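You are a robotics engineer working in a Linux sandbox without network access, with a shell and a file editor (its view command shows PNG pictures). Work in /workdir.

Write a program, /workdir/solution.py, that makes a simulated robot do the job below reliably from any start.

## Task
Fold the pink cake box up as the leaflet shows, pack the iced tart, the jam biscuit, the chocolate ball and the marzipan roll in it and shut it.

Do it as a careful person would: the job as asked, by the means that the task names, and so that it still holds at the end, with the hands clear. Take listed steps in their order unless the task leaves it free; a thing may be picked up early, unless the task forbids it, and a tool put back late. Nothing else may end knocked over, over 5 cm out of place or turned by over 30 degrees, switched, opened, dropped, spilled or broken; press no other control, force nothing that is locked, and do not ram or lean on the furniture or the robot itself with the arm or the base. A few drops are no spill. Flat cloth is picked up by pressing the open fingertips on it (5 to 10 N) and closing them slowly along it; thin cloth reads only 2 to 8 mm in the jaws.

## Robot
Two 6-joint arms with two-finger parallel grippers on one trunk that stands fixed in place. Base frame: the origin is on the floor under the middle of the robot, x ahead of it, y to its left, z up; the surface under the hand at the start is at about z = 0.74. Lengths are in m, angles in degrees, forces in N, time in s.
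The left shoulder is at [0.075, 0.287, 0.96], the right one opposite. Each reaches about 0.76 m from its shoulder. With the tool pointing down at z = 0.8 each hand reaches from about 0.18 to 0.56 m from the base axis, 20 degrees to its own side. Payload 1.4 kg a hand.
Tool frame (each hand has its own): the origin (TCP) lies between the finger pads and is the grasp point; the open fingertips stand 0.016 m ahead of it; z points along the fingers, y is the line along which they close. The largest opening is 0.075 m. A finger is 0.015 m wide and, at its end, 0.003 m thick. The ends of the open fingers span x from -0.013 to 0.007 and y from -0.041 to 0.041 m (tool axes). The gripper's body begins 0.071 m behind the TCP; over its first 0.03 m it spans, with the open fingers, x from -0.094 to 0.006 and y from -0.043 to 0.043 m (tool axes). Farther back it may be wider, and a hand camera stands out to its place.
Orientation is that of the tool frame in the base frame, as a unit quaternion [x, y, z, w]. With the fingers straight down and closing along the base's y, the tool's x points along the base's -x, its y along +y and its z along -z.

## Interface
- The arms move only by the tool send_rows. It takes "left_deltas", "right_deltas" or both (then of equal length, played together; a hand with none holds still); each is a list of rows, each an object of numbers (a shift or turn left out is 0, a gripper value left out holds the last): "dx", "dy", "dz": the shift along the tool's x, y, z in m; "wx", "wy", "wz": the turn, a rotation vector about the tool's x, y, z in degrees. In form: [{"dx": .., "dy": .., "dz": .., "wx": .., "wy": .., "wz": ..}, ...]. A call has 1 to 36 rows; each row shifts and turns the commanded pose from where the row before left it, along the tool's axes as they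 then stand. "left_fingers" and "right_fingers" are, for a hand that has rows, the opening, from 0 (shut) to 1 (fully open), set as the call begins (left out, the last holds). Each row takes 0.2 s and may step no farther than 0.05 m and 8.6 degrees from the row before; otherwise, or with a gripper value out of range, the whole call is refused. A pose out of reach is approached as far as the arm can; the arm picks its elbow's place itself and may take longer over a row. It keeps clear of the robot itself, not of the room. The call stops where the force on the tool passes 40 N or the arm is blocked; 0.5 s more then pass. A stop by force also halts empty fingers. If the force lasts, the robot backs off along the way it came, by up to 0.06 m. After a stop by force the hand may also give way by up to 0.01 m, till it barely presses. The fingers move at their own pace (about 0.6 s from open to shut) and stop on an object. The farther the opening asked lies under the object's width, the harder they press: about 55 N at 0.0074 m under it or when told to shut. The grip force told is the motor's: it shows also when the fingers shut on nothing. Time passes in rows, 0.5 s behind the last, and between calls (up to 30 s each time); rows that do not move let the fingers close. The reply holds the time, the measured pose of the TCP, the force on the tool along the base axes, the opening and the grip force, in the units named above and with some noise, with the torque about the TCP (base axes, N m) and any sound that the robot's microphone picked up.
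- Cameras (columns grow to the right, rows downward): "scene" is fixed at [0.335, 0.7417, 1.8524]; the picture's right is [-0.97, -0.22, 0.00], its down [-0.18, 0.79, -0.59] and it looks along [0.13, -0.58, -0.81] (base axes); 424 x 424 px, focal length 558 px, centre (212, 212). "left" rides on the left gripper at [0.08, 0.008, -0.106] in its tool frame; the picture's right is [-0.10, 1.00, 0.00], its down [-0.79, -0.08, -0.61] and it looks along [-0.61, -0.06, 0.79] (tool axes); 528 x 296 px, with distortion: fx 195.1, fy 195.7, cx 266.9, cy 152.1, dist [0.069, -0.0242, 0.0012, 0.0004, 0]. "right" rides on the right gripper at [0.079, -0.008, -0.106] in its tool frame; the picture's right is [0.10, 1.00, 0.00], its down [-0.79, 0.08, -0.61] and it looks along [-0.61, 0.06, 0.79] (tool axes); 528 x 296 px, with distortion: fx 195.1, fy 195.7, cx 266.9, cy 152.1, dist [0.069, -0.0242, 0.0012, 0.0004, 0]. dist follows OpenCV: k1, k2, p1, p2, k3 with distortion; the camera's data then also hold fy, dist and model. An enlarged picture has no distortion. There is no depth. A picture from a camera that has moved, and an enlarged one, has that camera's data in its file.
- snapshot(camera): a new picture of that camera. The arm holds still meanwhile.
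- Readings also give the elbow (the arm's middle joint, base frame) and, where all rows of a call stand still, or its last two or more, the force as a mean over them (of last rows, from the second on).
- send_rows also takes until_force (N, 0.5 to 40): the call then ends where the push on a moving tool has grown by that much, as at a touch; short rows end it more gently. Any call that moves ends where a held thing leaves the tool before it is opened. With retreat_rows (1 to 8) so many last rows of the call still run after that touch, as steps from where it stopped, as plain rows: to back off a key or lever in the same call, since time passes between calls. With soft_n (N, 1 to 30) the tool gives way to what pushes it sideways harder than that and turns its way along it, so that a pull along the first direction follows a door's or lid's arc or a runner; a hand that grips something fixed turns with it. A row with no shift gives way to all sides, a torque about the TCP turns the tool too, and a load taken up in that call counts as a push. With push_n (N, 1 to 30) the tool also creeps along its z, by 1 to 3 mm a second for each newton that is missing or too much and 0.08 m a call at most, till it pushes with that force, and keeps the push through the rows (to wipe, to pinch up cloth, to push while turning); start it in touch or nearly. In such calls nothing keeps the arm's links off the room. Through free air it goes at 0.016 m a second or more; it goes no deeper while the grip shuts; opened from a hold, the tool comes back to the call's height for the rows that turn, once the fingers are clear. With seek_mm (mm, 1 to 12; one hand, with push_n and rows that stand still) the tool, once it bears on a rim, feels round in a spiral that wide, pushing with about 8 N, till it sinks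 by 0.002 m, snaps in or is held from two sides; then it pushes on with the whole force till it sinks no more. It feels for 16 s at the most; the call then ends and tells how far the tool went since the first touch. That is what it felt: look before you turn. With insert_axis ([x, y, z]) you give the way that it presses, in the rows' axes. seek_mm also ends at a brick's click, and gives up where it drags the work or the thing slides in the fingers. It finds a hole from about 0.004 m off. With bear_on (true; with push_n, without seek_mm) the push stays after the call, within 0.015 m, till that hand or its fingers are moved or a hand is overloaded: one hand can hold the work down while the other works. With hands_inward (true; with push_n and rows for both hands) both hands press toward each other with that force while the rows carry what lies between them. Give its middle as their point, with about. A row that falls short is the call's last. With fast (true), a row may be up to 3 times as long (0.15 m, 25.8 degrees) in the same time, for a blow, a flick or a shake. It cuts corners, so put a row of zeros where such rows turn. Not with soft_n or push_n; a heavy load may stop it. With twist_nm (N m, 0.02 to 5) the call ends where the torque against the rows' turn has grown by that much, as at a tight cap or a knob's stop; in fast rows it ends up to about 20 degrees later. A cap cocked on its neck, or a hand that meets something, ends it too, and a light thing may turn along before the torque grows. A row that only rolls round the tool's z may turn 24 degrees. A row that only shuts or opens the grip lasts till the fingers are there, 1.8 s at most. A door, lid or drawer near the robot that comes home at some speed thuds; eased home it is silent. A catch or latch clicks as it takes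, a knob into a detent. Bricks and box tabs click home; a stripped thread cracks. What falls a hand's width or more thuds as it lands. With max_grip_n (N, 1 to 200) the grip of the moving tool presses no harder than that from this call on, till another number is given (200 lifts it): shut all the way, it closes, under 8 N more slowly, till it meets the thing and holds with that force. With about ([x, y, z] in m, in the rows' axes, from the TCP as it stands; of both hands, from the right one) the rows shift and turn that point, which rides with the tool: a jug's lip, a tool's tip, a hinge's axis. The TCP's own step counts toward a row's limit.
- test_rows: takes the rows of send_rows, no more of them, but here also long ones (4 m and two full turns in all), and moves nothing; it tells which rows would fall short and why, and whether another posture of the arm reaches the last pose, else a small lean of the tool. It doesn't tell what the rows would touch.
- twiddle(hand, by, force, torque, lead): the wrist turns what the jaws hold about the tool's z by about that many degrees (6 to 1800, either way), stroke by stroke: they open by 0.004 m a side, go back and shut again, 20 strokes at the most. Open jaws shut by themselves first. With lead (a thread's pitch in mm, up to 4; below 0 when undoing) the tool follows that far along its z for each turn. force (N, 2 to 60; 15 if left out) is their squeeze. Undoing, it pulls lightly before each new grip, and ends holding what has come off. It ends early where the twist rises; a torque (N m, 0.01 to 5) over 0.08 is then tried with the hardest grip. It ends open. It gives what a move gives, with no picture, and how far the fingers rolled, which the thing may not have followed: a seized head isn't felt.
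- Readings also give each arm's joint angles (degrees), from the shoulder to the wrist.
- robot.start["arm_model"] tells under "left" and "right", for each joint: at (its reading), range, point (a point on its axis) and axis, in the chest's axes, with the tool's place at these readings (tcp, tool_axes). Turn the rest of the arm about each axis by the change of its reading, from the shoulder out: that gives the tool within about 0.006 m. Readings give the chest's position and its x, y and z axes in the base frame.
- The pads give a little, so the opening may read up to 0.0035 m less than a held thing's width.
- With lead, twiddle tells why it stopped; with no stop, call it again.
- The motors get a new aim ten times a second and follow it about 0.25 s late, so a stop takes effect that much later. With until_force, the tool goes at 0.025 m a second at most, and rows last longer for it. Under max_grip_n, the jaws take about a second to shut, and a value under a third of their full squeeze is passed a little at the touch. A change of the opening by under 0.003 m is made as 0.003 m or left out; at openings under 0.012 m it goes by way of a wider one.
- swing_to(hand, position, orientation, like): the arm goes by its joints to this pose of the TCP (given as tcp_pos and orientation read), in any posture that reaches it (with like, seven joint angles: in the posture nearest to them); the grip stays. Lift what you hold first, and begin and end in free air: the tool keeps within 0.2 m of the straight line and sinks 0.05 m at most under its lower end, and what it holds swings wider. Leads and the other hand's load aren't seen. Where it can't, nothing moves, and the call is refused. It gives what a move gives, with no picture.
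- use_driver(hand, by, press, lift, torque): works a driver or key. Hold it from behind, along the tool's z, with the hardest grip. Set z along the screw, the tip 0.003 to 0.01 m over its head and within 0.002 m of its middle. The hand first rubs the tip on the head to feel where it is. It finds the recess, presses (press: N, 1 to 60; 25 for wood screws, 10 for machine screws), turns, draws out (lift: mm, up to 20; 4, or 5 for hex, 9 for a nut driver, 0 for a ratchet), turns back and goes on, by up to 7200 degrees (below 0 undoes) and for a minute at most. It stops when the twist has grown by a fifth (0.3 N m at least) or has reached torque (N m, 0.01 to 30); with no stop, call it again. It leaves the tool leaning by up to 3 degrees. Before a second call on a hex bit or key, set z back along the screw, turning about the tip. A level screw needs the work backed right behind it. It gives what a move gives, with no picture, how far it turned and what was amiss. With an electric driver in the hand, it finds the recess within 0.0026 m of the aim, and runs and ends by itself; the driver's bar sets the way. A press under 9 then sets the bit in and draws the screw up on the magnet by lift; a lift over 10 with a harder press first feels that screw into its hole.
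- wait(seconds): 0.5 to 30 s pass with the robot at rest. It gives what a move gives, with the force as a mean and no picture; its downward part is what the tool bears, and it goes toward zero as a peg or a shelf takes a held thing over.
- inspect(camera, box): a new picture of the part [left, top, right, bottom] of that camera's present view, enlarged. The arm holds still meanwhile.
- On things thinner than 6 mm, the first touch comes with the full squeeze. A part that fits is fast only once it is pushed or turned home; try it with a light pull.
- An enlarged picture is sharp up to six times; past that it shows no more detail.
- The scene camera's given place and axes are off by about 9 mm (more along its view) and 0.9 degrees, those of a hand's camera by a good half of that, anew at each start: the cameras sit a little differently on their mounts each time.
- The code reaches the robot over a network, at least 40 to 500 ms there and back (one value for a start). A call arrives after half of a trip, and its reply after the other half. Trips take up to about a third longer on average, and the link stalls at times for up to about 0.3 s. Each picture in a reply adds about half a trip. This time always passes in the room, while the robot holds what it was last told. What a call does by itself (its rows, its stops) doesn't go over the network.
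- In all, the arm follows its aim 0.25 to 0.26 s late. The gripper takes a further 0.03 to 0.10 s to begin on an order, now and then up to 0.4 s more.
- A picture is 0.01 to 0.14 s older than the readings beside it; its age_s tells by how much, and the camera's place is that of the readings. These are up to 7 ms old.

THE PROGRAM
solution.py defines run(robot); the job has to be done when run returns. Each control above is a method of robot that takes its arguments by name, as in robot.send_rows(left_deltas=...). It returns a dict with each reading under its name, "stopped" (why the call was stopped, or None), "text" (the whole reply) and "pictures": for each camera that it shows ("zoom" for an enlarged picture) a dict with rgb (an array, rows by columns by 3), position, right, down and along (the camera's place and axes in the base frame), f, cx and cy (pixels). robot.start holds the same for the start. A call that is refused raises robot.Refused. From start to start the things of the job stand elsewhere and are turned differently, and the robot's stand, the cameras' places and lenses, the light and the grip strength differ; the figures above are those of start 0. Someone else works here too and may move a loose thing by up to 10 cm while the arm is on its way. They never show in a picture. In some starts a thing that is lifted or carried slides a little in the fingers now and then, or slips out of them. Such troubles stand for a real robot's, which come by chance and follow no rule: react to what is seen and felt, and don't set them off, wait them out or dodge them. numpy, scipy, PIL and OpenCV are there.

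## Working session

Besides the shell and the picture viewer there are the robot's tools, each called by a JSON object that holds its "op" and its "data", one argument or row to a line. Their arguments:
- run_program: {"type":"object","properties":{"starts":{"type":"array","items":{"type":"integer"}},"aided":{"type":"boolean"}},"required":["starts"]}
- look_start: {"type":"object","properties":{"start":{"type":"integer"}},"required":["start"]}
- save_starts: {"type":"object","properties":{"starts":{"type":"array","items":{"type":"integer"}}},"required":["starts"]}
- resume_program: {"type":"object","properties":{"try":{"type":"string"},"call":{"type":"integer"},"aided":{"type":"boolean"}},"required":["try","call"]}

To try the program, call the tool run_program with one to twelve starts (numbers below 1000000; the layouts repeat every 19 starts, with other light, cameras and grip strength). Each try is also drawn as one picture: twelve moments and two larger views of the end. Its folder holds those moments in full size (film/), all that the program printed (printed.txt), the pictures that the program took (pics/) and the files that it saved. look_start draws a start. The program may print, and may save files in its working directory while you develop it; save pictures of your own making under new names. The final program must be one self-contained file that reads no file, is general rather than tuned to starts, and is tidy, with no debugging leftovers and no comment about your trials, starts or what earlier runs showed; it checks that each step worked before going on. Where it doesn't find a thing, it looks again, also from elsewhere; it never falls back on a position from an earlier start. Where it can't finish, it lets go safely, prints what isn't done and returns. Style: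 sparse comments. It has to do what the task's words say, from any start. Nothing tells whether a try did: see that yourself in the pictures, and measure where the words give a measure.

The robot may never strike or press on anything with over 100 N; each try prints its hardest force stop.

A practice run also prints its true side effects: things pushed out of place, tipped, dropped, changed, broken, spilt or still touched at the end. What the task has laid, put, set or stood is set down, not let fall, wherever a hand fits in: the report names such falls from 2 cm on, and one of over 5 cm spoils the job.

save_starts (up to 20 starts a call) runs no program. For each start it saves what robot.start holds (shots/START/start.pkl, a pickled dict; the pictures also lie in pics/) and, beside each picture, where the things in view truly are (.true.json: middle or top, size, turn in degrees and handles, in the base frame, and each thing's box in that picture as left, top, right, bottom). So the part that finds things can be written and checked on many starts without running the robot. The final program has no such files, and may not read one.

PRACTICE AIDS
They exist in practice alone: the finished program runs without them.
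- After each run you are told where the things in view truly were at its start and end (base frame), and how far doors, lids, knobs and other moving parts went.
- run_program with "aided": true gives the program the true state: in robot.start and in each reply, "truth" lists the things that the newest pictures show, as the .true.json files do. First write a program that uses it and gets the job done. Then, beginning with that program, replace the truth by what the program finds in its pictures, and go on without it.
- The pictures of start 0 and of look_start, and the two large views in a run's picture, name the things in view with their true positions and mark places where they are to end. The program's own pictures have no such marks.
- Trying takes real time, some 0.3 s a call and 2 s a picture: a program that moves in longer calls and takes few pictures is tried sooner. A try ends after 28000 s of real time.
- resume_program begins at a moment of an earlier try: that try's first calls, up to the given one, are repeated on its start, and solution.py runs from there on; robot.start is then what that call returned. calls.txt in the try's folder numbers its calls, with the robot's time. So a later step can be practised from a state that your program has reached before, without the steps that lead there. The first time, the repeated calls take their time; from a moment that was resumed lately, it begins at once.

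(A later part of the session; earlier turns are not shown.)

```bash
cd /workdir && cat src/c_rig.py src/d_hands.py
```

```text
# ---------------------------------------------------------------- the robot and what it knows

BOX, ANGLES = slice(0, 3), slice(3, 3 + len(FLAPS))
Fit = namedtuple('Fit', 'score inliers spill bare surprise state covariance')
FINGER_APEXES = np.array([[3, -38.75, -2.3], [3, 38.75, -2.3]])


class Arm:
    def __init__(self, name, start):
        self.name, self.side = name, 1 if name == 'left' else -1
        first = ANGLES.stop + (12 if self.side < 0 else 0)
        self.offsets, self.mount_errors = slice(first, first + 6), slice(first + 6, first + 12)
        self.read(start)
        self.command = self.sent = self.reading
        self.sag, self.drag = np.zeros(6), np.zeros(6)
        self.looked_from = self.joints
        self.calibrations = 0
        (tip, R), picture = self.reading, Picture(start['pictures'][name])
        self.mount = R.T @ (picture.position - tip), R.T @ picture.axes

    def read(self, reply):
        R = Rotation.from_quat(reply[self.name + '_orientation']).as_matrix()
        self.reading = np.array(reply[self.name + '_tcp_pos']) * 1000 + R @ TIP, R
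        self.joints = inverse(self.side, *self.reading)
        self.width = reply[self.name + '_width'] * 1000

    def lead(self, pose):
        """Takes a pose as the next command; returns what to send so that sag and friction are made up for."""
        joints = inverse(self.side, *pose, REACH)
        self.drag = np.clip(self.drag + (joints - inverse(self.side, *self.command, REACH)) / 2, -JOINT_DRAG, JOINT_DRAG)
        self.command = pose
        return forward(self.side, np.clip(joints + self.sag + self.drag, JOINT_RANGE[:, 0] + 1, JOINT_RANGE[:, 1] - 1))

    def strain(self):
        return inverse(self.side, *self.sent) - self.joints - self.sag - self.drag

    def camera_mount(self, state):
        errors = state[self.mount_errors]
        return self.mount[0] + errors[:3], turn(errors[3:]) @ self.mount[1]

    def camera(self, state, joints=None):
        tip, R = forward(self.side, (self.joints if joints is None else joints) + state[self.offsets])
        position, axes = self.camera_mount(state)
        return tip + R @ position, R @ axes


def box_frame(state):
    return vec(state[0], state[1], TABLE), rot(Z, state[2])


def assume(state, covariance, index, value, doubt):
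    state[index] = value
    covariance[index, :] = covariance[:, index] = 0
    covariance[index, index] = doubt ** 2


def linearise(function, state, indices):
    value = function(state)
    J = np.zeros((len(value), len(state)))
    for i in indices:
        J[:, i] = (function(state + 0.01 * np.eye(len(state))[i]) - value) / 0.01
    return J


def rows_between(start, goal, step, swing):
    """Rows that take the fingertips straight to the goal, each with the pose it ends in."""
    (tip0, R0), (tip1, R1) = start, goal
    w = rotvec(R0.T @ R1)
    n = max(1, int(np.ceil(max(np.linalg.norm(tip1 - tip0) / step, np.linalg.norm(w) / swing))))
    poses = [(tip0 + (tip1 - tip0) * k / n, R0 @ turn(w * k / n)) for k in range(n + 1)]
    rows = []
    for (a, A), (b, B) in zip(poses, poses[1:]):
        shift = A.T @ (b - B @ TIP - a + A @ TIP) / 1000
        rows.append((dict(zip(('dx', 'dy', 'dz', 'wx', 'wy', 'wz'), map(float, (*shift, *w / n)))), (b, B)))
    return rows


class Rig:
    """Keeps one Kalman estimate of the box's pose, its flaps' angles and each arm's joint and camera errors."""

    def __init__(self, robot):
        self.robot = robot
        self.left, self.right = self.arms = [Arm(name, robot.start) for name in ('left', 'right')]
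        self.state = np.zeros(ANGLES.stop + 24)
        arm_errors = [1.2, 1.2, 1.2, 1.8, 1.8, 1.8, 4, 4, 4, 0.35, 0.35, 0.35]
        self.covariance = np.diag(vec(100, 100, 30, *[0.05] * len(FLAPS), *arm_errors * 2) ** 2)
        self.stopped, self.clicks, self.fixed = None, 0, set()

    def angle(self, flap):
        return self.state[ANGLES][FLAPS.index(flap)]

    def doubt(self, flap):
        return np.sqrt(np.diag(self.covariance)[ANGLES][FLAPS.index(flap)])

    def expect(self, flap, angle, doubt):
        assume(self.state, self.covariance, ANGLES.start + FLAPS.index(flap), angle, doubt)

    def loosen(self, shift, yaw):
        self.covariance[BOX, BOX] += np.diag([shift, shift, yaw]) ** 2

    def angles(self, shape):
        return [shape.get(flap, angle) for flap, angle in zip(FLAPS, self.state[ANGLES])]

    def on(self, panel, point, shape=None):
        """Where a point of the flat blank lies in the box's frame, as it's folded now or with some other angles."""
        o, R = panel_frames(self.angles(shape or {}))[panel]
        return o + R @ point

    def to_world(self, point, R):
        o, B = box_frame(self.state)
        return o + B @ point, B @ R

    def pose(self, arm):
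        """Where the fingertips truly are, in the base frame."""
        return forward(arm.side, arm.joints + self.state[arm.offsets])

    def where(self, arm, at=O):
        (o, B), (tip, R) = box_frame(self.state), self.pose(arm)
        return B.T @ (tip + R @ at - o)

    def aim_world(self, arm, point, R, force=O, at=O):
        """The command that brings the tool's point `at` there and lets it push with that force."""
        joints = inverse(arm.side, point - R @ at, R)
        torques = jacobian(arm.side, joints).T @ np.r_[force, np.cross(R @ at, force)]
        return forward(arm.side, joints - self.state[arm.offsets] + np.degrees(torques / JOINT_STIFFNESS))

    def aim(self, arm, point, R, force=O, at=O):
        return self.aim_world(arm, *self.to_world(point, R), box_frame(self.state)[1] @ force, at)

    def push(self, arm):
        """The force that the joints' deflection tells of, in the box's axes."""
        weights = 1 / vec(6, 8, 7, 0.7, 0.7, 0.7)
        torques = JOINT_STIFFNESS * np.radians(arm.strain())
        J = jacobian(arm.side, arm.joints)[:3]
        return box_frame(self.state)[1].T @ np.linalg.lstsq(J.T * weights[:, None], weights * torques, rcond=None)[0]

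    def take(self, reply):
        for arm in self.arms:
            arm.read(reply)
        self.stopped = reply['stopped'] or ('out of reach' if 'out of reach' in reply['text'] else None)
        self.clicks += reply['text'].count('click')
        return reply

    def run(self, paths, step=25, swing=7.5, openings=None, pause=0, **options):
        """Plays the arms' lists of commands together; tells whether they ran to their end."""
        plans = {}
        for arm, path in paths.items():
            plans[arm], path = [], [arm.lead(pose) for pose in path]
            for start, goal in zip([arm.sent] + path, path or [arm.sent]):
                plans[arm] += rows_between(start, goal, step, swing)
        length = max(map(len, plans.values())) + pause
        for first in range(0, length, 36):
            arguments = dict(options)
            for arm, plan in plans.items():
                plan += [({'dx': 0.0}, plan[-1][1])] * (length - len(plan))
                arguments[arm.name + '_deltas'] = [row for row, _ in plan[first:first + 36]]
                arm.sent = plan[first:first + 36][-1][1]
            for arm, opening in (openings or {}).items():
                arguments[arm.name + '_fingers'] = float(np.clip(opening / 75, 0, 1))
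            self.take(self.robot.send_rows(**arguments))
            if self.stopped:
                for arm in plans:
                    arm.command = arm.sent = arm.reading
                return False
        return True

    def move(self, arm, *path, opening=None, **options):
        return self.run({arm: list(path)}, openings=None if opening is None else {arm: opening}, **options)

    def wait(self, seconds):
        self.take(self.robot.wait(seconds=seconds))

    def transit(self, arm, goal, height):
        """Commands that rise to a height over the table, swing over by the joints and come down on the goal."""
        def raised(tip, R):
            overhang = max(0, np.max(BALL_RADII[7:] - HAND_BALLS @ R[2]))
            return within_reach(arm.side, vec(*tip[:2], max(tip[2], TABLE + height + overhang)), R)

        ends = [raised(*arm.command), raised(*goal)]
        first, last = (inverse(arm.side, *pose) for pose in ends)
        path = [ends[0]]
        n = int(np.ceil(max(np.abs(last - first).max() / 14, np.linalg.norm(ends[1][0] - ends[0][0]) / 70, 1)))
        path += [raised(*forward(arm.side, first + (last - first) * k / n)) for k in range(1, n + 1)]
        return [pose for before, pose in zip([arm.command] + path, path + [goal])
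                if np.linalg.norm(pose[0] - before[0]) + np.linalg.norm(pose[1] - before[1]) > 1e-3]

    def snapshot(self, arm):
        picture = Picture(self.robot.snapshot(camera=arm.name)['pictures'][arm.name])
        R = picture.axes @ arm.mount[1].T
        arm.joints = inverse(arm.side, picture.position - R @ arm.mount[0], R)
        moved = np.minimum(np.abs(arm.joints - arm.looked_from) / 25, 1)
        self.covariance[arm.offsets, arm.offsets] += np.diag(0.04 * moved + 0.002)
        arm.looked_from = arm.joints
        if not self.stopped:
            arm.sag = np.clip(arm.sag + arm.strain(), -2, 2)
        if arm.width > 74 and arm.calibrations < 4:
            self.calibrate(arm, picture)
        return self.mask_hands(arm, picture)

    def mask_hands(self, arm, picture):
        position, axes = arm.camera(self.state)
        for each in self.arms:
            tip, R = self.pose(each)
            hulls = [tip + hull @ R.T for hull in hand_hulls(each.width)]
            if each is not arm:
                balls = arm_balls(each.side, each.joints + self.state[each.offsets])
                hulls += [centre + 1.3 * radius * np.r_[np.eye(3), -np.eye(3)] for centre, radius in zip(balls, BALL_RADII[:12])]
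            picture.hide([(hull - position) @ axes for hull in hulls], 5 if each is arm else 12)
        return picture

    def update(self, function, indices, value, doubt, gate):
        """Corrects the estimate by a measured value of a function of it, unless that is too far off."""
        J = linearise(function, self.state, indices)
        spread, surprise = J @ self.covariance @ J.T + doubt ** 2 * np.eye(len(J)), value - function(self.state)
        if surprise @ np.linalg.solve(spread, surprise) > gate:
            return False
        gain = self.covariance @ J.T @ np.linalg.inv(spread)
        self.state = self.state + gain @ surprise
        self.covariance = self.covariance - gain @ J @ self.covariance
        return True

    def feel_table(self, arm, at, height):
        """Learns from a light touch at a known height."""
        def level(state):
            tip, R = forward(arm.side, arm.joints + state[arm.offsets])
            return (tip + R @ at)[2:] - TABLE

        self.note(f'touch {level(self.state)[0] - height:.1f}')
        self.update(level, np.r_[arm.offsets], height, 1, 30)

    def calibrate(self, arm, picture):
        """Learns how the camera sits from where it sees the open fingertips."""
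        def apexes(state):
            position, axes = arm.camera_mount(state)
            return picture.project((FINGER_APEXES - position) @ axes).ravel()

        seen = picture.fingertips(picture.project((FINGER_APEXES - arm.mount[0]) @ arm.mount[1]))
        if seen is not None:
            arm.calibrations += self.update(apexes, np.r_[arm.mount_errors], seen.ravel(), 0.8, 20)

    def view(self, arm, state=None):
        """The camera's pose in the box's frame."""
        state = self.state if state is None else state
        (o, B), (position, axes) = box_frame(state), arm.camera(state)
        return B.T @ (position - o), B.T @ axes

    def fit(self, arm, picture, state, covariance, spans=(20, 12, 6, 4, 3, 3)):
        """Corrects an estimate by a picture and rates the result."""
        position, axes = self.view(arm, state)

        def seen(other):
            p, R = self.view(arm, other)
            return np.r_[p - position, rotvec(R @ axes.T), other[ANGLES] - state[ANGLES]]

        J = linearise(seen, state, np.r_[BOX, ANGLES, arm.offsets, arm.mount_errors])
        spread = J @ covariance @ J.T + np.diag(np.r_[[0.3] * 3, [0.1] * 3, [0.01] * len(FLAPS)]) ** 2
        change, left, inliers = fit_box(picture, position, axes, state[ANGLES], spread, spans)
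        mask = picture.silhouette(position + change[:3], turn(change[3:6]) @ axes, state[ANGLES] + change[6:])
        core = cv2.erode(mask, np.ones((5, 5), np.uint8)) > 0
        around = cv2.dilate(mask, np.ones((41, 41), np.uint8)) > cv2.dilate(mask, np.ones((7, 7), np.uint8))
        patches = cv2.connectedComponents(np.uint8(picture.pink))[1]
        joined = np.isin(patches, np.unique(patches[picture.pink & core]))
        pink = max(np.sum(picture.pink & core), 1)
        spill, bare = np.sum(joined & around) / pink, np.sum((picture.evidence < 0) & core) / pink
        surprise = change @ np.linalg.solve(spread, change)
        gain = covariance @ J.T @ np.linalg.inv(spread)
        return Fit(inliers + np.sum(picture.evidence * mask, dtype=int) / 25 - surprise / 2, inliers, spill, bare, surprise,
                   state + gain @ change, covariance - gain @ (spread - left) @ gain.T)

    def search(self, arm, picture, reach, yaws, scene=None):
        """Fits for a box that may lie anywhere around, its free flaps in doubt."""
        views = [(picture, *arm.camera(self.state))] + ([(scene, scene.position, scene.axes)] if scene else [])
        fits = []
        for pose in search_box(views, self.state[ANGLES], self.state[BOX], reach, yaws):
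            state, covariance = self.state.copy(), self.covariance + np.diag(self.play(6)) ** 2
            for i in range(3):
                assume(state, covariance, i, pose[i], (20, 20, 8)[i])
            fit = self.fit(arm, picture, state, covariance, (30, 20, 12, 6, 4, 3, 3))
            o, B = box_frame(fit.state)
            extra = scene.agreement(B.T @ (scene.position - o), B.T @ scene.axes, fit.state[ANGLES]) / 25 if scene else 0
            fits.append(fit._replace(score=fit.score + extra - 15))
        return fits

    def play(self, degrees):
        """A doubt for each entry of the state that is the angle of a bent flap which nothing holds."""
        doubts = np.zeros(len(self.state))
        doubts[ANGLES] = [degrees * (abs(self.angle(flap)) > 4 and flap not in self.fixed) for flap in FLAPS]
        return doubts

    def adopt(self, fits):
        self.best = best = max(fits, key=lambda fit: fit.score)
        if best.inliers < 25 or best.spill > 0.06:
            return False
        self.state, self.covariance = best.state, best.covariance
        return True

    def look(self, arm, flap=None, angles=(None,), doubt=5):
        """Updates the estimate from a new picture, trying each of several angles for a flap."""
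        return self.judge(arm, self.snapshot(arm), flap, angles, doubt)

    def judge(self, arm, picture, flap, angles, doubt):
        self.covariance += np.diag(self.play(1)) ** 2
        fits = []
        for angle in angles:
            state, covariance = self.state.copy(), self.covariance.copy()
            if flap:
                assume(state, covariance, ANGLES.start + FLAPS.index(flap), angle, doubt)
            fits.append(self.fit(arm, picture, state, covariance))
        best = max(fits, key=lambda fit: fit.score)
        if best.inliers < 45 or best.spill > 0.015 or best.surprise > 30:
            fits += self.search(arm, picture, 132, self.state[2] + np.arange(-48, 49, 6))
        return self.adopt(fits)
# ---------------------------------------------------------------- moves; poses are in the box's frame unless named otherwise

FREE_NEAR, FREE_FAR, FREE_RIGHT = 180, 628, 32


def hand(yaw, toward=X, lean=0):
    """Tool axes, fingers down: the camera behind the heading yaw, the tips swung by lean toward a direction."""
    return rot(np.cross(toward, Z), lean) @ rot(Z, yaw) @ DOWN


def pad(R, direction, opening=75):
    """The tool's point at the end of the finger pad that lies toward a direction."""
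    return np.sign(R[:, 1] @ direction) * opening / 2 * Y


def lower_corner(R):
    return np.clip(-60 * R[2, 0], -5, 5) * X


def astride(inward, camera_side, skew=0):
    """Tool axes, on the flat blank, with a pad on each face of the card and the fingers pointing inward."""
    return rot(Z, skew) @ np.c_[camera_side, np.cross(inward, camera_side), inward]


def family(flap):
    return [flap] + [name for child, panel in PANELS.items() if panel[0] == flap for name in family(child)]


class Hands(Rig):
    def note(self, *a):
        pass

    def rim(self):
        return place(self.state[ANGLES], RIM, RIM_OWNER)[0]

    def held(self, panel, point, R, shape=None):
        """The pose of a hand that holds a panel at a point of the flat blank."""
        o, F = panel_frames(self.angles(shape or {}))[panel]
        return o + F @ point, F @ R

    def go(self, arm, *poses, force=O, at=O, **options):
        return self.move(arm, *[self.aim(arm, *pose, force, at) for pose in poses], **options)

    def travel(self, arm, goal, opening):
        height = max(self.rim()[:, 2].max(), 40) + 30
        return self.move(arm, *self.transit(arm, goal, height), opening=opening, step=40, swing=8.2)

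    def park(self, arm):
        self.travel(arm, (vec(300, 460 if arm is self.left else -300, 950), DOWN), None)

    def peer(self, arm, point, R, *guesses, at=O):
        """Goes to a pose by the box with open fingers and looks at it from there."""
        self.travel(arm, within_reach(arm.side, *self.aim(arm, point, R, at=at)), 75)
        if not self.look(arm, *guesses):
            raise Failure('the box is lost from sight')

    def hover(self, arm, point, R, *guesses, at=O):
        """Peers until the box is found where it was expected."""
        for _ in range(3):
            self.peer(arm, point, R, *guesses, at=at)
            if np.linalg.norm(self.where(arm, at) - point) < 15:
                return
        raise Failure(f'the {arm.name} hand does not get to the box')

    def pin(self, arm, spot, R, force=12):
        """Holds the card down with the shut fingers."""
        at = lower_corner(R)
        self.hover(arm, spot - 95 * R[:, 2], R, at=at)
        self.go(arm, (spot - 85 * R[:, 2], R), at=at, opening=0, pause=1)
        self.go(arm, (spot - 13 * R[:, 2], R), at=at, step=20)
        touch, pressed = (self.aim(arm, spot + CARD * Z, R, -f * Z, at)[0] for f in (0, force))
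        force *= 132 / max(132, np.linalg.norm(pressed - touch))
        self.go(arm, (spot + CARD * Z, R), at=at, step=5)
        self.move(arm, *[self.aim(arm, spot + CARD * Z, R, -f * force * Z, at) for f in (0.33, 0.67, 1)], step=12)

    def withdraw(self, arm, distance=85, opening=None):
        """Lets off any push and draws the hand back along its fingers."""
        tip, R = self.pose(arm)
        back = within_reach(arm.side, *self.aim_world(arm, tip - distance * R[:, 2], R))
        self.move(arm, self.aim_world(arm, tip, R), back, opening=opening)

    def in_free_area(self, x, y, yaw):
        """The nearest pose at which the box keeps off the robot, the tray and the leaflet."""
        reach = self.rim() @ rot(Z, yaw).T
        x = max(min(x, FREE_FAR - reach[:, 0].max()), FREE_NEAR - reach[:, 0].min())
        return vec(x, max(y, FREE_RIGHT - reach[:, 1].min()), yaw)

    def carry(self, arm, pose, goal, force=O):
        """Takes the box along to a pose (x, y, yaw) with a hand that holds it."""
        start, path = self.state[BOX].copy(), []
        for share in np.linspace(0, 1, 2 + int(abs(goal[2] - start[2]) / 12)):
            self.state[BOX] = self.in_free_area(*(start + share * (goal - start)))
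            path.append(self.aim(arm, *pose, force))
        self.move(arm, *path, step=14, swing=5, pause=1)
        self.loosen(5, 3)

    def drag(self, goal, force=6):
        """Slides the flat blank's middle to a place (x, y)."""
        arm, R = self.left, hand(-self.state[2])
        self.pin(arm, O, R, force)
        spot, shift = self.where(arm) * [1, 1, 0] + CARD * Z, np.r_[goal - self.state[:2], 0]
        self.state[:2] = goal
        self.go(arm, (spot, R), force=force * (0.8 * box_frame(self.state)[1].T @ unit(shift) - Z), step=12, pause=1)
        self.withdraw(arm)
        self.loosen(10, 5)
```

```bash
cd /workdir && cat src/e_fold.py
```

```text
# ---------------------------------------------------------------- folding

BACK_POSE = vec(403, 174, 75)
# For each ear, as its sweep begins and ends: the hand's heading, where it leans and how far, and the tips' height.
SWEEPS = {
    'left front ear': ((80, -40, 22, 18), (75, -125, 22, 19)),
    'left back ear': ((-68, -70, 50, 24), (-68, -70, 32, 24)),
    'right front ear': ((100, 65, 38, 18), (55, 110, 30, 20)),
    'right back ear': ((68, 70, 50, 24), (68, 70, 32, 24)),
}


def sprung(angle):
    """Where a crease comes to rest after it was held at an angle."""
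    return 0.634 * angle - 5


class Folder(Hands):
    EARS = vec(370, 230, 2)

    def check_grip(self, arm, flap):
        if not 0.4 < arm.width < 8:
            raise Failure(f'the {flap} is not in the fingers')

    def pinch(self, arm, flap, edge, outward, camera_side, press=18, squeeze=16, tilt=31):
        """Bends a flat flap up: one finger stands on the panel behind it, the other takes its edge along."""
        tilted = lambda angle: rot(np.cross(outward, Z), angle) @ hand(bearing(-camera_side))
        middle = lambda height: self.on(flap, edge, {flap: 0.85 * self.angle(flap)}) * [1, 1, 0] - 33 * outward + height * Z
        R = tilted(-1.2)
        self.hover(arm, middle(60), R)
        self.go(arm, (middle(10), R), step=15)
        self.look(arm)
        self.go(arm, (middle(CARD / 2), R), force=-5 * Z, step=5, pause=1)
        self.feel_table(arm, O, CARD / 2)
        self.go(arm, (middle(CARD / 2), R), force=-press * Z, step=5)
        self.move(arm, opening=54 - np.clip(self.angle(flap) - 8, 0, 20) / 2, max_grip_n=squeeze)
        at = pad(R, -outward, arm.width + 2)
        anchor = self.where(arm, at) * [1, 1, 0] + CARD * Z
        self.go(arm, (anchor, tilted(tilt)), force=-press * Z, at=at, swing=8)
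        self.note('tilted', arm, at)
        self.go(arm, (anchor + 2 * Z, tilted(tilt)), at=at, opening=75, max_grip_n=200)
        self.go(arm, (anchor + 45 * Z, tilted(tilt / 2)), at=at)
        self.loosen(9, 2)
        self.peer(arm, middle(125), tilted(20), flap, self.angle(flap) + vec(3, 12), 4)
        self.note('rest', arm, at)

    def lift_flap(self, flap, edge, outward, camera_side, enough):
        for count in range(8):
            self.pinch(self.left, flap, edge, outward, camera_side)
            if self.angle(flap) > enough * min(1, 1.2 - count / 10):
                return
        raise Failure(f'the {flap} does not come off the table')

    def scoop(self, arm, flap, edge, A, opening=44):
        """Slides a finger under a flap that stands off the table and grips it; returns the point held."""
        angle = np.clip(self.angle(flap) * 1.25 + 25, 50, 85)
        R = self.held(flap, edge, A, {flap: angle})[1]
        outward = np.cross(Z, PANELS[flap][2])
        at = pad(R, outward, opening) + lower_corner(R)
        self.hover(arm, self.on(flap, edge) + 15 * outward + 35 * Z, R, at=at)
        overlap = min(22, (self.on(flap, edge)[2] - 4.5) / -R[2, 2])
        under = self.on(flap, edge) + overlap * R[:, 2]
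        self.go(arm, (under + 16 * outward + 10 * Z, R), at=at, opening=opening, step=15)
        self.go(arm, (under + 16 * outward, R), (under - 2 * outward, R), at=at, step=6)
        self.note('under', arm, at)
        point = edge + overlap * A[:, 2]
        self.go(arm, self.held(flap, point, A, {flap: angle}), opening=0, step=12, pause=1)
        self.expect(flap, angle, 5)
        self.loosen(4, 2)
        self.note(f'gripped {overlap:.0f} {arm.width:.2f}', arm)
        self.check_grip(arm, flap)
        return point

    def shift_box(self, goal):
        """Carries the box by its front wall to a pose (x, y, yaw)."""
        arm, grip = self.left, self.held('front', vec(-90, 0, 0), astride(X, Y), {'front': 90})
        self.hover(arm, grip[0] + 50 * Z, grip[1])
        self.go(arm, grip, step=15)
        self.move(arm, opening=0)
        self.carry(arm, (grip[0] + 2 * Z, grip[1]), goal)
        self.go(arm, grip, force=-2 * Z)
        self.move(arm, opening=75)
        self.peer(arm, grip[0] + 70 * Z, grip[1])

    def sweep_ear(self, arm, ear, top=150, push=1.5):
        """Takes an ear round with the shut fingers until it's bent well past the right angle."""
        side, end = arm.side, 1 if 'back' in ear else -1
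        start = min(self.angle(ear), 90) - 8
        first, last = vec(*SWEEPS[ear][0]), vec(*SWEEPS[ear][1])

        def pose(angle):
            *axes, height = first + (last - first) * np.clip((angle - 20) / 90, 0, 1)
            return self.on(ear, vec((HALF_DEPTH + height) * end, 130.5 * side, -11), {ear: angle}), \
                hand(axes[0], heading(axes[1]), axes[2])

        def inward(angle):
            return unit(self.on(ear, Z, {ear: angle}) - self.on(ear, O, {ear: angle}))

        tip, R = pose(start)
        self.hover(arm, tip - 60 * R[:, 2], R)
        self.go(arm, (tip - 50 * R[:, 2], R), opening=0, pause=1)
        self.go(arm, (tip, R), step=12)
        self.note('behind', arm)
        self.move(arm, *[self.aim(arm, *pose(a), push * min(a / 90, 1) * inward(a)) for a in np.linspace(start + 10, top, 14)], step=10)
        self.note('swept', arm)
        self.wait(6)
        self.note('held', arm)
        self.go(arm, *map(pose, np.linspace(top, 80, 5)))
        tip, R = pose(80)
        self.go(arm, (tip + 60 * Z, R))
        wall = PANELS[ear][0]
        self.expect(wall, self.angle(wall) - 4, 4)
        self.loosen(2, 1)
        self.peer(arm, vec(30 - 20 * end, 110 * side, 130), hand(-68 * side, heading(-70 * side), 25), ear, (86, 3), 3)
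        self.note('rest', arm)
        return self.angle(ear) > 45

    def fold_ear(self, arm, ear):
        if not any(self.sweep_ear(arm, ear) for _ in range(3)):
            raise Failure(f'the {ear} does not fold in')

    def fold_front(self):
        """Stands the front wall up, turns the box by it to where the wrist has room, and bends it well over."""
        arm = self.left
        for side in (1,) if self.state[2] > -12 else (-1, 1):
            edge, A = vec(-110.5, 30 * side, 0), astride(X, side * Y)
            if self.angle('front') < 36:
                self.lift_flap('front', edge, -X, side * Y, 36)
            point = self.scoop(arm, 'front', edge, A)
            at = lambda angle: self.held('front', point, A, {'front': angle})
            self.go(arm, *map(at, np.linspace(self.angle('front'), 90, 3)), force=-8 * Z, step=10)
            self.expect('front', 90, 3)
            self.carry(arm, (self.where(arm) + 3 * Z, at(90)[1]), BACK_POSE if side > 0 else vec(370, 240, 22))
            self.note('carried', arm)
            top = 145 if side > 0 else 100
            self.go(arm, *map(at, np.linspace(90, top, 12)), force=-10 * Z, step=10)
            self.note('over', arm)
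            self.wait(8)
            self.go(arm, *map(at, np.linspace(top, 90, 6)), force=-4 * Z)
            self.move(arm, opening=75)
            self.withdraw(arm)
            self.expect('front', sprung(top), 2)
            self.look(arm)
            self.note('front done', arm)

    def fold_back(self):
        """Takes the lid round by its wing, and the back wall with it, while the other hand holds the floor down."""
        arm, A = self.left, astride(-Y, -X, -20)
        self.lift_flap('left wing', vec(180, 125.5, 0), Y, -X, 20)
        self.pin(self.right, vec(-10, -40, 0), hand(0, X, 30), 20)
        point = self.scoop(arm, 'left wing', vec(166, 125.5, 0), A)
        at = lambda back, lid: self.held('left wing', point, A, {'back': back, 'lid': lid, 'left wing': 65})
        lid = lambda back: np.interp(back, [0, 25, 50, 90, 120, 144], [0, -30, -55, -70, -76, -80])
        self.move(arm, *[self.aim(arm, *at(b, lid(b)), (5 + (b > 75)) * rot(Y, -b) @ Z) for b in np.linspace(0, 144, 16)], step=8)
        self.note('over', arm)
        self.wait(12)
        self.note('held', arm)
        self.go(arm, *[at(90 + 54 * s, -42 - 38 * s) for s in (0.75, 0.5, 0.25, 0)], step=10)
        tip, R = at(90, -42)
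        self.move(arm, opening=50)
        self.go(arm, (tip - 40 * R[:, 2], R))
        self.move(arm, opening=75)
        for flap, angle, doubt in (('back', 76, 5), ('lid', -37, 6), ('left wing', 35, 4),
                                   ('left back ear', -3, 4), ('right back ear', -3, 4)):
            self.expect(flap, angle, doubt)
        self.loosen(7, 3)
        self.look(arm)
        self.note('back done', arm)
        self.withdraw(self.right)
        self.park(self.right)

    def fold_ears(self):
        left, right = self.arms
        self.shift_box(self.EARS)
        self.park(left)
        self.pin(right, vec(10, -50, 0), hand(-30, heading(30), 30))
        for ear in ('left front ear', 'left back ear'):
            self.fold_ear(left, ear)
        self.withdraw(right)
        self.park(right)
        self.pin(left, vec(0, 50, 0), hand(-75, heading(-90), 35))
        for ear in ('right front ear', 'right back ear'):
            self.fold_ear(right, ear)

    def fold_right_side(self):
        left, right = self.arms
        self.lift_edge(right)
        self.raise_side(right)
        self.withdraw(left)
        self.hold_ear(left)
        self.loosen(5, 3)
        self.hover(right, vec(-5, -150, 105), hand(0, X, 15))
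        self.roll_side(right)
        if not self.lock_side(right):
            raise Failure('the right tabs do not click')
        self.withdraw(left, opening=34)
        self.loosen(3, 2)

    def fold_left_side(self):
        left, right = self.arms
        self.lift_edge(left)
        self.raise_side(left)
        self.roll_side(left)
        if not self.lock_side(left):
            raise Failure('the left tabs do not click')
        self.leave_wall(left)
        for flap, angle, doubt in (('left wing', 15, 12), ('right wing', 0, 8), ('lid', -41, 8), ('tuck', 0, 4)):
            self.expect(flap, angle, doubt)
        self.loosen(3, 2)
        self.peer(left, vec(20, 110, 170), hand(0, X, 30))
        self.leave_wall(right)
        self.park(right)

    def leave_wall(self, arm):
        self.go(arm, (self.where(arm), hand(0, X, 15)))
        self.move(arm, opening=30)
        self.withdraw(arm)
        self.move(arm, opening=75)

    def lift_edge(self, arm, push=8):
        """Raises a side flap's free edge by pushing a pad against it and drawing it up."""
        side, name = arm.side, arm.name
        inward = -side * Y

        def aim(y, z, force=O, tilt=2):
            R = rot(X, -tilt * side) @ hand(0, X, tilt / 2)
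            return self.aim(arm, vec(0, y * side, z), R, force, pad(R, side * Y))

        R = rot(X, -8 * side) @ hand(0)
        at = pad(R, side * Y)
        self.hover(arm, vec(0, 205 * side, 70), R, at=at)
        self.move(arm, aim(203, 14), step=15)
        self.look(arm)
        self.move(arm, aim(202, 0, -8 * Z), aim(197, 0, push * inward - 8 * Z), aim(197, 0, push * inward - 3 * Z), step=4)
        self.move(arm, aim(197, 5, push * inward + Z), step=2)
        self.move(arm, aim(193, 18, 3.5 * inward + Z), aim(177, 37, 2.5 * inward + Z, 6), aim(150, 50, 2 * inward + Z, 12), step=5)
        self.note('lifted', arm, at)
        self.wait(2)
        self.move(arm, aim(190, 50, O, 12), aim(215, 70, O, 12))
        for part, angle, doubt in (('outer', 1, 1.5), ('top', 33, 10), ('inner', 6, 4)):
            self.expect(f'{name} {part}', angle, doubt)
        self.look(arm, name + ' top', (35, 15, 0), 7)
        self.note('rest', arm, at)

    def raise_side(self, arm):
        """Takes the outer wall up with a pad under the inner one and holds it till its crease has set."""
        side, name = arm.side, arm.name
        R = rot(X, -35 * side) @ hand(0, X, 10)
        at = pad(R, side * Y, 56)
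        aim = lambda y, z, force=O: self.aim(arm, vec(0, y * side, z), R, force, at)

        def arc(angle, force=1.5):
            y, z, _ = vec(91, 0, 0) + 69 * heading(angle)
            return aim(y, z, force * rot(X, side * angle) @ Z)

        _, y, z = np.abs(self.on(name + ' inner', vec(0, 197.2 * side, 0)))
        low = max(z - 26, 4)
        y -= 0.7 * (z - low)
        self.move(arm, aim(y + 32, low + 25), aim(y + 16, low), opening=56, step=12)
        self.note('before', arm, at)
        self.move(arm, aim(y, low), *map(arc, (16, 30)), step=5)
        self.note('under', arm, at)
        self.move(arm, *map(arc, (45, 60, 75, 88, 97)), step=7)
        self.note('up', arm, at)
        self.wait(6)
        self.move(arm, arc(75, 0), arc(50, 0), aim(175, 60), aim(205, 80))
        for part, angle, doubt in (('outer', 47, 6), ('top', 31, 5), ('inner', 7, 3)):
            self.expect(f'{name} {part}', angle, doubt)
        self.look(arm)
        self.note('rest', arm, at)

    def hold_ear(self, arm, lean=35):
        """Grips the folded back ear and sets it down on the floor, which stands the back wall upright."""
        ear, A = arm.name + ' back ear', None
        final = vec(26, 88 * arm.side, 24), hand(0, X, lean)

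        def pose(back):
            Q = rot(-Y, back - 90)
            return HALF_DEPTH * X + Q @ (final[0] - HALF_DEPTH * X), Q @ final[1]

        tip, R = pose(min(self.angle('back'), 85))
        self.hover(arm, tip - 55 * R[:, 2], R)
        self.go(arm, (tip - 45 * R[:, 2], R), opening=34, pause=1)
        self.go(arm, (tip, R), step=12)
        self.move(arm, opening=0)
        self.note('ear gripped', arm)
        self.move(arm, self.aim(arm, *pose(82), -3 * Z), self.aim(arm, *pose(91), -8 * Z), step=5, pause=1)
        self.expect('back', 90, 2)
        self.note('ear down', arm)

    def roll_side(self, arm, lean=15):
        """Takes the flap over the ears with one finger while the other backs the outer wall."""
        side = arm.side

        def fork(y, z, tilt, opening=48):
            R = rot(X, -side * tilt) @ hand(0, X, lean)
            return vec(-5, side * y, z) - R @ pad(R, -side * Y, opening), R

        around = lambda angle, radius=39: vec(94, 52) + radius * heading(angle)[:2]
        self.go(arm, fork(170, 100, 30), fork(160, 72, 30), opening=48)
        self.note('behind', arm)
        self.go(arm, fork(138, 74, 30), fork(110, 86, 35), fork(*around(115), 40), step=8)
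        self.note('115', arm)
        self.go(arm, fork(*around(135), 42), fork(*around(155), 34), fork(*around(180), 22), step=5)
        self.note('180', arm)
        for angle, opening, tilt in ((200, 44, 14), (220, 37, 10), (240, 25, 6)):
            self.go(arm, fork(*around(angle, 37), tilt, opening), force=-2 * Z, opening=opening, step=5, max_grip_n=30, pause=1)
            self.note(f'fork {angle}', arm)

    def lock_side(self, arm, lean=15):
        """Clamps the two walls lightly and slides down them, so that the pad drags the tabs into their slots."""
        wall = lambda z, y: (vec(-12, y, z), hand(0, X, lean))
        y, self.clicks = 86 * arm.side, 0
        for height in (15, 22, 10, 22, 7, 22):
            self.go(arm, wall(height, y - 3 * arm.side), opening=17, step=6, pause=1, max_grip_n=200)
            self.go(arm, wall(2 * height - self.where(arm)[2], y), opening=0, max_grip_n=18, pause=3)
            self.note('squeezed', arm)
            if arm.width > 8:
                self.move(arm, opening=0, max_grip_n=200, pause=1)
                self.note('hard', arm)
            _, y, z = self.where(arm)
            self.move(arm, opening=0, max_grip_n=6, pause=2)
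            self.move(arm, self.aim(arm, *wall(z, y), -7 * Z), self.aim(arm, *wall(5, y), -12 * Z), step=5, pause=3)
            self.note('slid', arm)
            if self.clicks:
                break
            self.go(arm, wall(4, y), opening=17, max_grip_n=200)
        self.move(arm, opening=0, max_grip_n=200)
        for part in ('outer', 'top', 'inner', 'front ear', 'back ear'):
            self.expect(f'{arm.name} {part}', 90, 0.5)
            self.fixed.add(f'{arm.name} {part}')
        self.expect('front', 87, 1.5)
        self.expect('back', 88, 1.5)
        return self.clicks > 0
```

```bash
cd /workdir && cat src/f_pack.py src/g_shut.py src/h_job.py
```

```text
# ---------------------------------------------------------------- packing; cakes are kept track of in the base frame

GRIP_HEIGHT, CAKE_GRIP = 4, 4.5
PACK_POSE = vec(335, 140, 38)
TRAY_VIEWS = ((420, -230, 80), (470, -190, 0), (330, -200, 0), (420, -120, 80), (420, -330, 70), (400, 20, 60))
Plan = namedtuple('Plan', 'room lean take give goal')


def leaning(yaw, lean):
    return hand(yaw, heading(yaw), lean)


def arm_room(arm, tip, R):
    """How far a pose in the base frame is from the joints' ends (degrees) and from the robot's body (2 mm)."""
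    joints = inverse(arm.side, tip, R)
    balls, radii = arm_balls(arm.side, joints)[3:], BALL_RADII[3:]
    return min(joint_margin(joints), np.min(balls[:, 0] - radii - np.where(balls[:, 2] - radii < 905, 164, 125)) / 2)


def cake_outline(name, find):
    cake = CAKES[name]
    ends = [O] if find.axis is None else [20 * heading(find.axis), -20 * heading(find.axis)]
    return np.vstack([find.foot + end + cake.width / 2 * RING + 0.7 * cake.height * Z for end in ends])


class Packer(Folder):
    def spot(self, name):
        return vec(*self.state[:2], FLOOR) + rot(Z, self.state[2]) @ vec(*CAKES[name].spot, 0)

    def inside_box(self, point):
        o, B = box_frame(self.state)
        return np.all(np.abs((point - o) @ B)[:2] < (HALF_DEPTH, HALF_WIDTH))

    def sight(self, name, picture, around, reach):
        """The best match for a cake on the tray or the table near a place, or in the box."""
        camera, others = self.right.camera(self.state), [find.foot for find in self.cakes.values()] + [O]
        finds = [Find(0, around, None)]
        for level, centre, span, doubt in ((TRAY, around, reach, 0), (TABLE, around, reach, 0.08), (FLOOR, self.state, 90, 0.08)):
            find = find_cake(picture, *camera, name, vec(*centre[:2], level), span)
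            if self.inside_box(find.foot) == (level == FLOOR) and cdist([find.foot], others).min() > 25:
                finds.append(find._replace(score=find.score - doubt))
        return max(finds, key=attrgetter('score'))

    def survey_cakes(self, name):
        """Searches for the cakes from above until the one named is found."""
        for _ in TRAY_VIEWS:
            x, y, yaw = TRAY_VIEWS[self.surveys % len(TRAY_VIEWS)]
            self.surveys += 1
            self.travel(self.right, within_reach(-1, vec(x, y, 940), leaning(yaw, -12)), 75)
            picture = self.snapshot(self.right)
            for each in CAKES:
                if each not in self.cakes and (find := self.sight(each, picture, vec(420, y + 30, TABLE), 270)).score > 0.64:
                    self.cakes[each] = find
                    self.places += [find.foot] * int(find.foot[2] == TRAY)
            if name in self.cakes:
                return
        raise Failure(f'the {name} is not to be found')

    def plan(self, name, goals, headings):
        """The lean, the goal and the headings at both ends that leave the right hand most room."""
        cake, find, (o, B) = CAKES[name], self.cakes[name], box_frame(self.state)
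        card = o + np.r_[self.rim(), place(self.state[ANGLES], FACE, FACE_OWNER)[0]] @ B.T
        things = np.vstack([card[card[:, 2] > TABLE + 4]] + [cake_outline(*item) for item in self.cakes.items() if item[0] != name])

        def room(foot, yaw, lean, opening):
            R, tip = leaning(yaw, lean), foot + GRIP_HEIGHT * Z
            least = min(arm_room(self.right, tip, R), arm_room(self.right, tip + 70 * Z, R),
                        *[2 * hand_distance((things - tip - rise * Z) @ R, opening).min() + 12 for rise in (0, 30)])
            return min(least, 12) + least / 20

        plans = []
        for lean in range(-20, 45, 4):
            yaws = range(-120, 131, 10) if find.axis is None else (find.axis, find.axis + 180)
            here, take = max((room(find.foot, yaw, lean, min(75, cake.width + 26)), yaw) for yaw in yaws)
            for goal in goals:
                there, give = max((room(goal, yaw, lean, cake.width + 4), yaw) for yaw in headings)
                plans.append(Plan(min(here, there) - abs(lean - 22) / 10, lean, take, give, goal))
        return max(plans, key=attrgetter('room'))

    def next_move(self, name):
        """Plans a cake's way into the box, or else to a handier place on the tray."""
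        turns = np.arange(-30, 61, 10) if self.cakes[name].axis is None else 90
        plans = [self.plan(name, [self.spot(name)], np.atleast_1d(self.state[2] + turns))]
        if plans[0].room < 1:
            taken = [find.foot for find in self.cakes.values()]
            free = [goal for goal in self.places + [vec(*np.mean(self.places, 0)[:2], TRAY)] if cdist([goal], taken).min() > 60]
            plans += [self.plan(name, free, range(-90, 91, 30))] if free else []
        return max(plans, key=attrgetter('room'))

    def recheck(self, name, reach):
        """Looks at a cake again; tells whether it still stands about where it was thought to."""
        before = self.cakes.pop(name)
        picture = self.snapshot(self.right)
        find = find_cake(picture, *self.right.camera(self.state), name, before.foot, reach)
        if find.score < 0.6:
            find = max(find, self.sight(name, picture, before.foot, 120), key=attrgetter('score'))
        self.note(f'saw {find.score:.2f} {(find.foot - before.foot)} {find.axis}')
        if find.score > 0.52:
            self.cakes[name] = find
        return find.score > 0.52 and np.linalg.norm(find.foot - before.foot) < reach

    def holding(self, name):
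        return 0.65 * CAKES[name].width < self.right.width < CAKES[name].width + 2

    def pick(self, name, plan):
        """Takes a cake up by its sides; returns the tool's point at its foot, or None."""
        arm, cake = self.right, CAKES[name]
        corner = lower_corner(leaning(0, plan.lean))

        def aim(height, force=O):
            _, foot, axis = self.cakes[name]
            yaw = plan.take if axis is None else plan.take + wrap(axis - plan.take, 180)
            return self.aim_world(arm, foot + height * Z, leaning(yaw, plan.lean), force, corner)

        self.travel(arm, aim(80), 75)
        if not self.recheck(name, 40):
            return None
        self.move(arm, aim(52), step=15)
        if not self.recheck(name, 15):
            return None
        (eye, axes), find = arm.camera(self.state), self.cakes[name]
        ray = axes.T @ (find.foot + 15 * Z - eye)
        self.move(arm, aim(52), aim(8), step=10, opening=min(75, cake.width + 26))
        self.move(arm, aim(0, -6 * Z), step=4, pause=1)
        self.feel_table(arm, corner, find.foot[2] - TABLE)
        eye, axes = arm.camera(self.state, arm.looked_from)
        middle = eye + axes @ ray * (find.foot[2] + 15 - eye[2]) / (axes[2] @ ray)
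        self.cakes[name] = find._replace(foot=vec(*middle[:2], find.foot[2]))
        self.move(arm, aim(GRIP_HEIGHT), step=5, pause=1)
        self.move(arm, opening=0, max_grip_n=CAKE_GRIP, pause=6)
        tip, R = self.pose(arm)
        foot = R.T @ (self.cakes[name].foot - tip) * [1, 0, 1]
        self.note(f'grip {foot}', arm)
        if self.holding(name):
            self.move(arm, aim(30), step=12)
        return foot if self.holding(name) else None

    def put(self, name, plan, foot):
        """Carries a cake over and sets it down; tells whether it stayed in the fingers till then."""
        arm, packing = self.right, self.inside_box(plan.goal)
        R = leaning(plan.give, plan.lean)
        aim = lambda height: self.aim_world(arm, (self.spot(name) if packing else plan.goal) + height * Z, R, at=foot)
        for _ in range(3):
            above = aim(62 if packing else 40)
            self.move(arm, *self.transit(arm, above, 62 if packing else 40), step=25, swing=7)
            if not self.holding(name):
                return False
            if not packing:
                break
            if not self.look(arm):
                raise Failure('the box is lost from sight')
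            if np.linalg.norm(aim(62)[0] - above[0]) < 15:
                break
        self.move(arm, aim(62 if packing else 40), aim(30), step=8, pause=1)
        self.snapshot(arm)
        self.move(arm, aim(30), aim(-2), step=6, pause=1)
        self.note('down', arm, foot)
        held = self.holding(name)
        self.move(arm, opening=CAKES[name].width + 4, max_grip_n=200, pause=1)
        self.move(arm, aim(85), step=12)
        self.move(arm, opening=75)
        self.cakes[name] = Find(1, self.spot(name) if packing else plan.goal, None if self.cakes[name].axis is None else plan.give)
        return held

    def pack_cake(self, name):
        for _ in range(7):
            if name not in self.cakes:
                self.survey_cakes(name)
            if np.linalg.norm(self.cakes[name].foot - self.spot(name)) < 15:
                return
            plan = self.next_move(name)
            self.note(f'{name} plan {np.rint(plan[:4])}')
            foot = self.pick(name, plan)
            if foot is not None and self.put(name, plan, foot):
                self.recheck(name, 20)
            elif self.right.width < 74:
                self.move(self.right, opening=min(75, CAKES[name].width + 20), max_grip_n=200)
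                self.cakes.pop(name, None)
        raise Failure(f'the {name} does not get into the box')


# ---------------------------------------------------------------- the lid

SIDE_CLAMP = 'lid', vec(168, 72, 0), astride(-Y, X, -30)
END_CLAMP = 'lid', vec(201, -25, 0), astride(-X, -Y, -50)


class Closer(Packer):
    def frame(self, flap, angle):
        return panel_frames(self.angles({flap: angle}))[flap]

    def in_box(self, arm):
        return self.where(arm), box_frame(self.state)[1].T @ self.pose(arm)[1]

    def other(self, arm):
        return self.left if arm is self.right else self.right

    def bend_wing(self, arm, R, turning, top):
        """Takes a wing round with the shut fingers, pushing as hard as it takes while the hand that holds the lid
        pushes back. Returns the angle reached and a function that gives both hands' commands for other angles."""
        wing, inward, holder = arm.name + ' wing', -arm.side * Y, self.other(arm)

        def pose(angle):
            (o, F), Q = self.frame(wing, angle), rot(Z, turning * angle / top) @ R
            along = F.T @ Q[:, 2]
            behind = 4 - 12 * min(0, along[2]) / max(along @ inward, 0.45)
            return o + F @ vec(180, 113 * arm.side, -behind), Q

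        def commands(angle, share, grip):
            (point, Q), force = pose(angle), share * self.frame(wing, angle)[1] @ push
            return {arm: [self.aim(arm, point, Q, force)],
                    holder: [self.aim(holder, point, grip[1], -force - 1.5 * Z, grip[1].T @ (point - grip[0]))]}

        start = min(self.angle(wing), 80) - 14
        tip, Q = pose(start)
        self.hover(arm, tip - 60 * Q[:, 2], Q)
        self.note('hover', arm)
        tip, Q = pose(start)
        self.go(arm, (tip - 50 * Q[:, 2], Q), opening=0, pause=1)
        self.go(arm, (tip, Q), step=12)
        grip, goal, push, lag = self.in_box(holder), start + 14, O, 0
        for _ in range(14):
            step = min(top - goal, np.clip((24 if goal < 85 else 15) - lag, 0, 24))
            push = push + 2 * Z * np.clip(90 - goal, 0, step) / 90
            goal += step
            self.run(commands(goal, 1, grip), step=10)
            origin, H = self.in_box(holder)
            finger = grip[0] + grip[1] @ H.T @ (self.where(arm) - origin)
            miss = self.frame(wing, goal)[1].T @ (pose(goal)[0] - finger)
            lag = np.degrees(miss[2] / 33)
            self.note(f'goal {goal:.0f} lag {lag:.0f} dr {miss @ inward:.0f} push {push}', arm)
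            if goal - lag > top - 4 or push[2] > 5:
                break
            push = push + 0.08 * (miss[2] * Z + (miss @ inward) * inward)
        return goal - lag, commands

    def fold_right_wing(self, top=148):
        arm = self.right
        angle, commands = self.bend_wing(arm, hand(45, heading(60), 65), -30, top)
        self.wait(6)
        self.note('held', arm)
        grip = self.held(*SIDE_CLAMP)
        for back, share in ((top - 20, 0.4), (top - 45, 0.1), (65, 0)):
            self.run(commands(back, share, grip))
        self.withdraw(arm, 60)
        self.move(arm, opening=75)
        self.loosen(5, 3)
        self.expect('lid', self.angle('lid'), 3)
        self.expect('right wing', 0.634 * angle - 5, 4)
        self.look(arm)
        self.note('rest', arm)

    def guide_left_wing(self):
        """Holds the wing in while the other hand lowers the lid, until the wall has taken it."""
        arm = self.left
        _, commands = self.bend_wing(arm, hand(90, heading(-75), 50), 0, 106)
        paths = {arm: [], self.right: []}
        for lid in np.linspace(self.angle('lid'), 54, 16):
            self.expect('lid', lid, 3)
            for each, command in commands(106, 1, self.held(*END_CLAMP)).items():
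                paths[each] += command
        self.run(paths, pause=1)
        self.note('guided', arm)
        self.withdraw(arm, 50)
        self.expect('left wing', 87, 1)
        self.steer_lid(self.right, END_CLAMP, 60, self.state[BOX].copy())
        self.note('lowered', self.right)

    def crease_tuck(self, top=105):
        """Bends the tuck over in a firm grip while the other hand takes the lid back."""
        arm, grip = self.right, ('tuck', vec(249, -48, 0), astride(-X, -Y, -60))
        self.hover(arm, vec(20, -150, 160), hand(45, heading(60), 60))
        self.note('hover', arm)
        tip, R = self.held(*grip)
        self.go(arm, (tip - 75 * R[:, 2], R))
        self.go(arm, (tip, R), opening=50, step=15)
        self.move(arm, opening=0, max_grip_n=200)
        self.note('gripped', arm)
        start = self.angle('lid'), self.angle('tuck')

        def swing(first, last, count):
            shapes = [{'lid': lid, 'tuck': tuck} for lid, tuck in np.linspace(first, last, count)]
            self.run({arm: [self.aim(arm, *self.held(*grip, shape)) for shape in shapes],
                      self.left: [self.aim(self.left, *self.held(*SIDE_CLAMP, shape), -1.5 * Z) for shape in shapes]})

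        swing(start, (-20, top), 20)
        self.note('swung', arm)
        self.wait(6)
        self.note('held', arm)
        swing((-20, top), (-5, 60), 8)
        self.move(arm, opening=40)
        self.withdraw(arm, 70)
        self.move(arm, opening=75)
        self.loosen(5, 3)
        self.expect('lid', -5, 3)
        self.expect('tuck', 60, 4)
        self.note('rest', arm)

    def clamp_tuck(self):
        """Comes down on the tuck with one finger while the other passes behind the lid, and clamps the two."""
        arm = self.right
        astride_lid = lambda down: self.held('lid', vec(223.5 - down, -25, 7), END_CLAMP[2])
        self.hover(arm, *astride_lid(-65))
        self.note('hover', arm)
        along = -self.frame('lid', self.angle('lid'))[1][:, 0]
        self.go(arm, astride_lid(-25), opening=40, step=15, pause=1)
        self.note('above', arm)
        for down, force in ((-10, 1.5), (5, 2.5), (20, 2.5)):
            self.go(arm, astride_lid(down), force=force * along, step=8)
            self.note(f'down {down}', arm)
        self.move(arm, opening=0, max_grip_n=25, pause=3)
        self.note('squeezed', arm)
        self.go(arm, self.held(*END_CLAMP), opening=0, max_grip_n=200)
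        self.expect('tuck', 175, 1)
        self.note('clamped', arm)

    def steer_lid(self, arm, grip, lid, goal):
        """Takes the box to a pose and its lid to an angle with the hand that holds the lid."""
        start, path = np.r_[self.state[BOX], self.angle('lid')], []
        for share in np.linspace(0, 1, 5):
            *self.state[BOX], angle = start + share * (np.r_[goal, lid] - start)
            path.append(self.aim(arm, *self.held(*grip, {'lid': angle}), -1.5 * Z))
        self.move(arm, *path, step=12, swing=5, pause=1)
        self.expect('lid', lid, 4)
        self.loosen(8, 3)

    def clamp_lid(self):
        arm = self.left
        outside = lambda d: self.held('lid', SIDE_CLAMP[1] + d * vec(0.15, 1, 0) + 6 * Z, SIDE_CLAMP[2])
        self.hover(arm, *outside(85))
        self.note('hover', arm)
        self.go(arm, outside(50), outside(0), step=15)
        self.go(arm, self.held(*SIDE_CLAMP), opening=0, pause=3)
        self.expect('left wing', 0, 1)
        self.note('clamped', arm)

    def shut_lid(self):
        arm, R = self.left, hand(-45, heading(-60), 22)
        on_lid = lambda angle, gap=0: (self.on('lid', vec(188, 40, -CARD - gap), {'lid': angle}), R)
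        self.hover(arm, on_lid(60)[0] + 60 * Z, R)
        self.note('hover', arm)
        angle = self.angle('lid')
        self.go(arm, on_lid(angle, 35), opening=0, pause=1)
        self.go(arm, on_lid(angle), force=-Z, step=10)
        self.note('on lid', arm)
        self.move(self.right, opening=40)
        self.go(self.right, *[self.held('lid', END_CLAMP[1] + shift, END_CLAMP[2]) for shift in ([14, 0, 8], [32, 0, 11], [52, -8, 9])], step=10)
        self.withdraw(self.right, 40)
        self.note('right off', self.right)
        self.go(arm, *map(on_lid, (65, 75, 85)), force=-2 * Z, step=6)
        self.note('85', arm)
        self.go(arm, on_lid(90), force=-6 * Z, step=6)
        self.note('90', arm)
        self.wait(8)
        self.note('held', arm)
        self.go(arm, on_lid(90), on_lid(85), on_lid(70), on_lid(50), step=6)
        self.note('up', arm)
        for flap, angle in (('lid', 91), ('tuck', 95), ('left wing', 89), ('right wing', 89)):
            self.expect(flap, angle, 2)


# ---------------------------------------------------------------- the job

class Job(Closer):
    def survey(self):
        """Searches the table for the box from above, from several places if need be."""
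        for place_ in ((330, 190), (330, 330), (400, 60), (430, 220)):
            self.travel(self.left, (vec(*place_, 960), hand(0, X, -15)), 75)
            scene = Picture(self.robot.snapshot(camera='scene')['pictures']['scene'])
            self.state[:2] = 400, place_[1]
            if self.adopt(self.search(self.left, self.snapshot(self.left), 192, np.arange(-180, 180, 8), scene)):
                self.note('found', self.left)
                return
        raise Failure('the box is not to be found')

    def find_blank(self):
        self.park(self.right)
        for _ in range(4):
            self.survey()
            goal = self.in_free_area(420, 200 if self.state[2] > -12 else 280, self.state[2])[:2]
            if np.linalg.norm(self.state[:2] - goal) < 25:
                return
            self.drag(goal)
        raise Failure('the blank does not slide into place')

    def set_box(self):
        arm, grip = self.left, (vec(-12, 88, 28), hand(0, X, 15))
        self.hover(arm, grip[0] + 60 * Z, grip[1])
        self.go(arm, grip, opening=40, step=15)
        self.move(arm, opening=0)
        self.carry(arm, (grip[0] + Z, grip[1]), PACK_POSE)
        self.move(arm, opening=40)
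        self.withdraw(arm)
        self.move(arm, opening=75)
        self.look(arm)
        self.note('set', arm)
        self.park(arm)

    def pack(self):
        self.cakes, self.places, self.surveys = {}, [], 0
        for name in CAKES:
            self.pack_cake(name)
        self.park(self.right)

    def crease_lid(self):
        self.clamp_lid()
        self.steer_lid(self.left, SIDE_CLAMP, -5, vec(338, 142, 12))
        self.crease_tuck()
        self.fold_right_wing()

    def hand_over_lid(self):
        self.steer_lid(self.left, SIDE_CLAMP, 15, self.state[BOX].copy())
        self.clamp_tuck()
        self.move(self.left, opening=40)
        self.withdraw(self.left, 90)
        self.steer_lid(self.right, END_CLAMP, -3, self.state[BOX].copy())

    def close_lid(self):
        self.guide_left_wing()
        self.shut_lid()
        self.withdraw(self.left)
        self.peer(self.left, vec(-60, 60, 170), hand(0))
        self.note('end', self.left)
        for arm in self.arms:
            self.park(arm)

    STEPS = ('find_blank', 'fold_front', 'fold_back', 'fold_ears', 'fold_right_side', 'fold_left_side', 'set_box', 'pack',
             'crease_lid', 'hand_over_lid', 'close_lid')
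```

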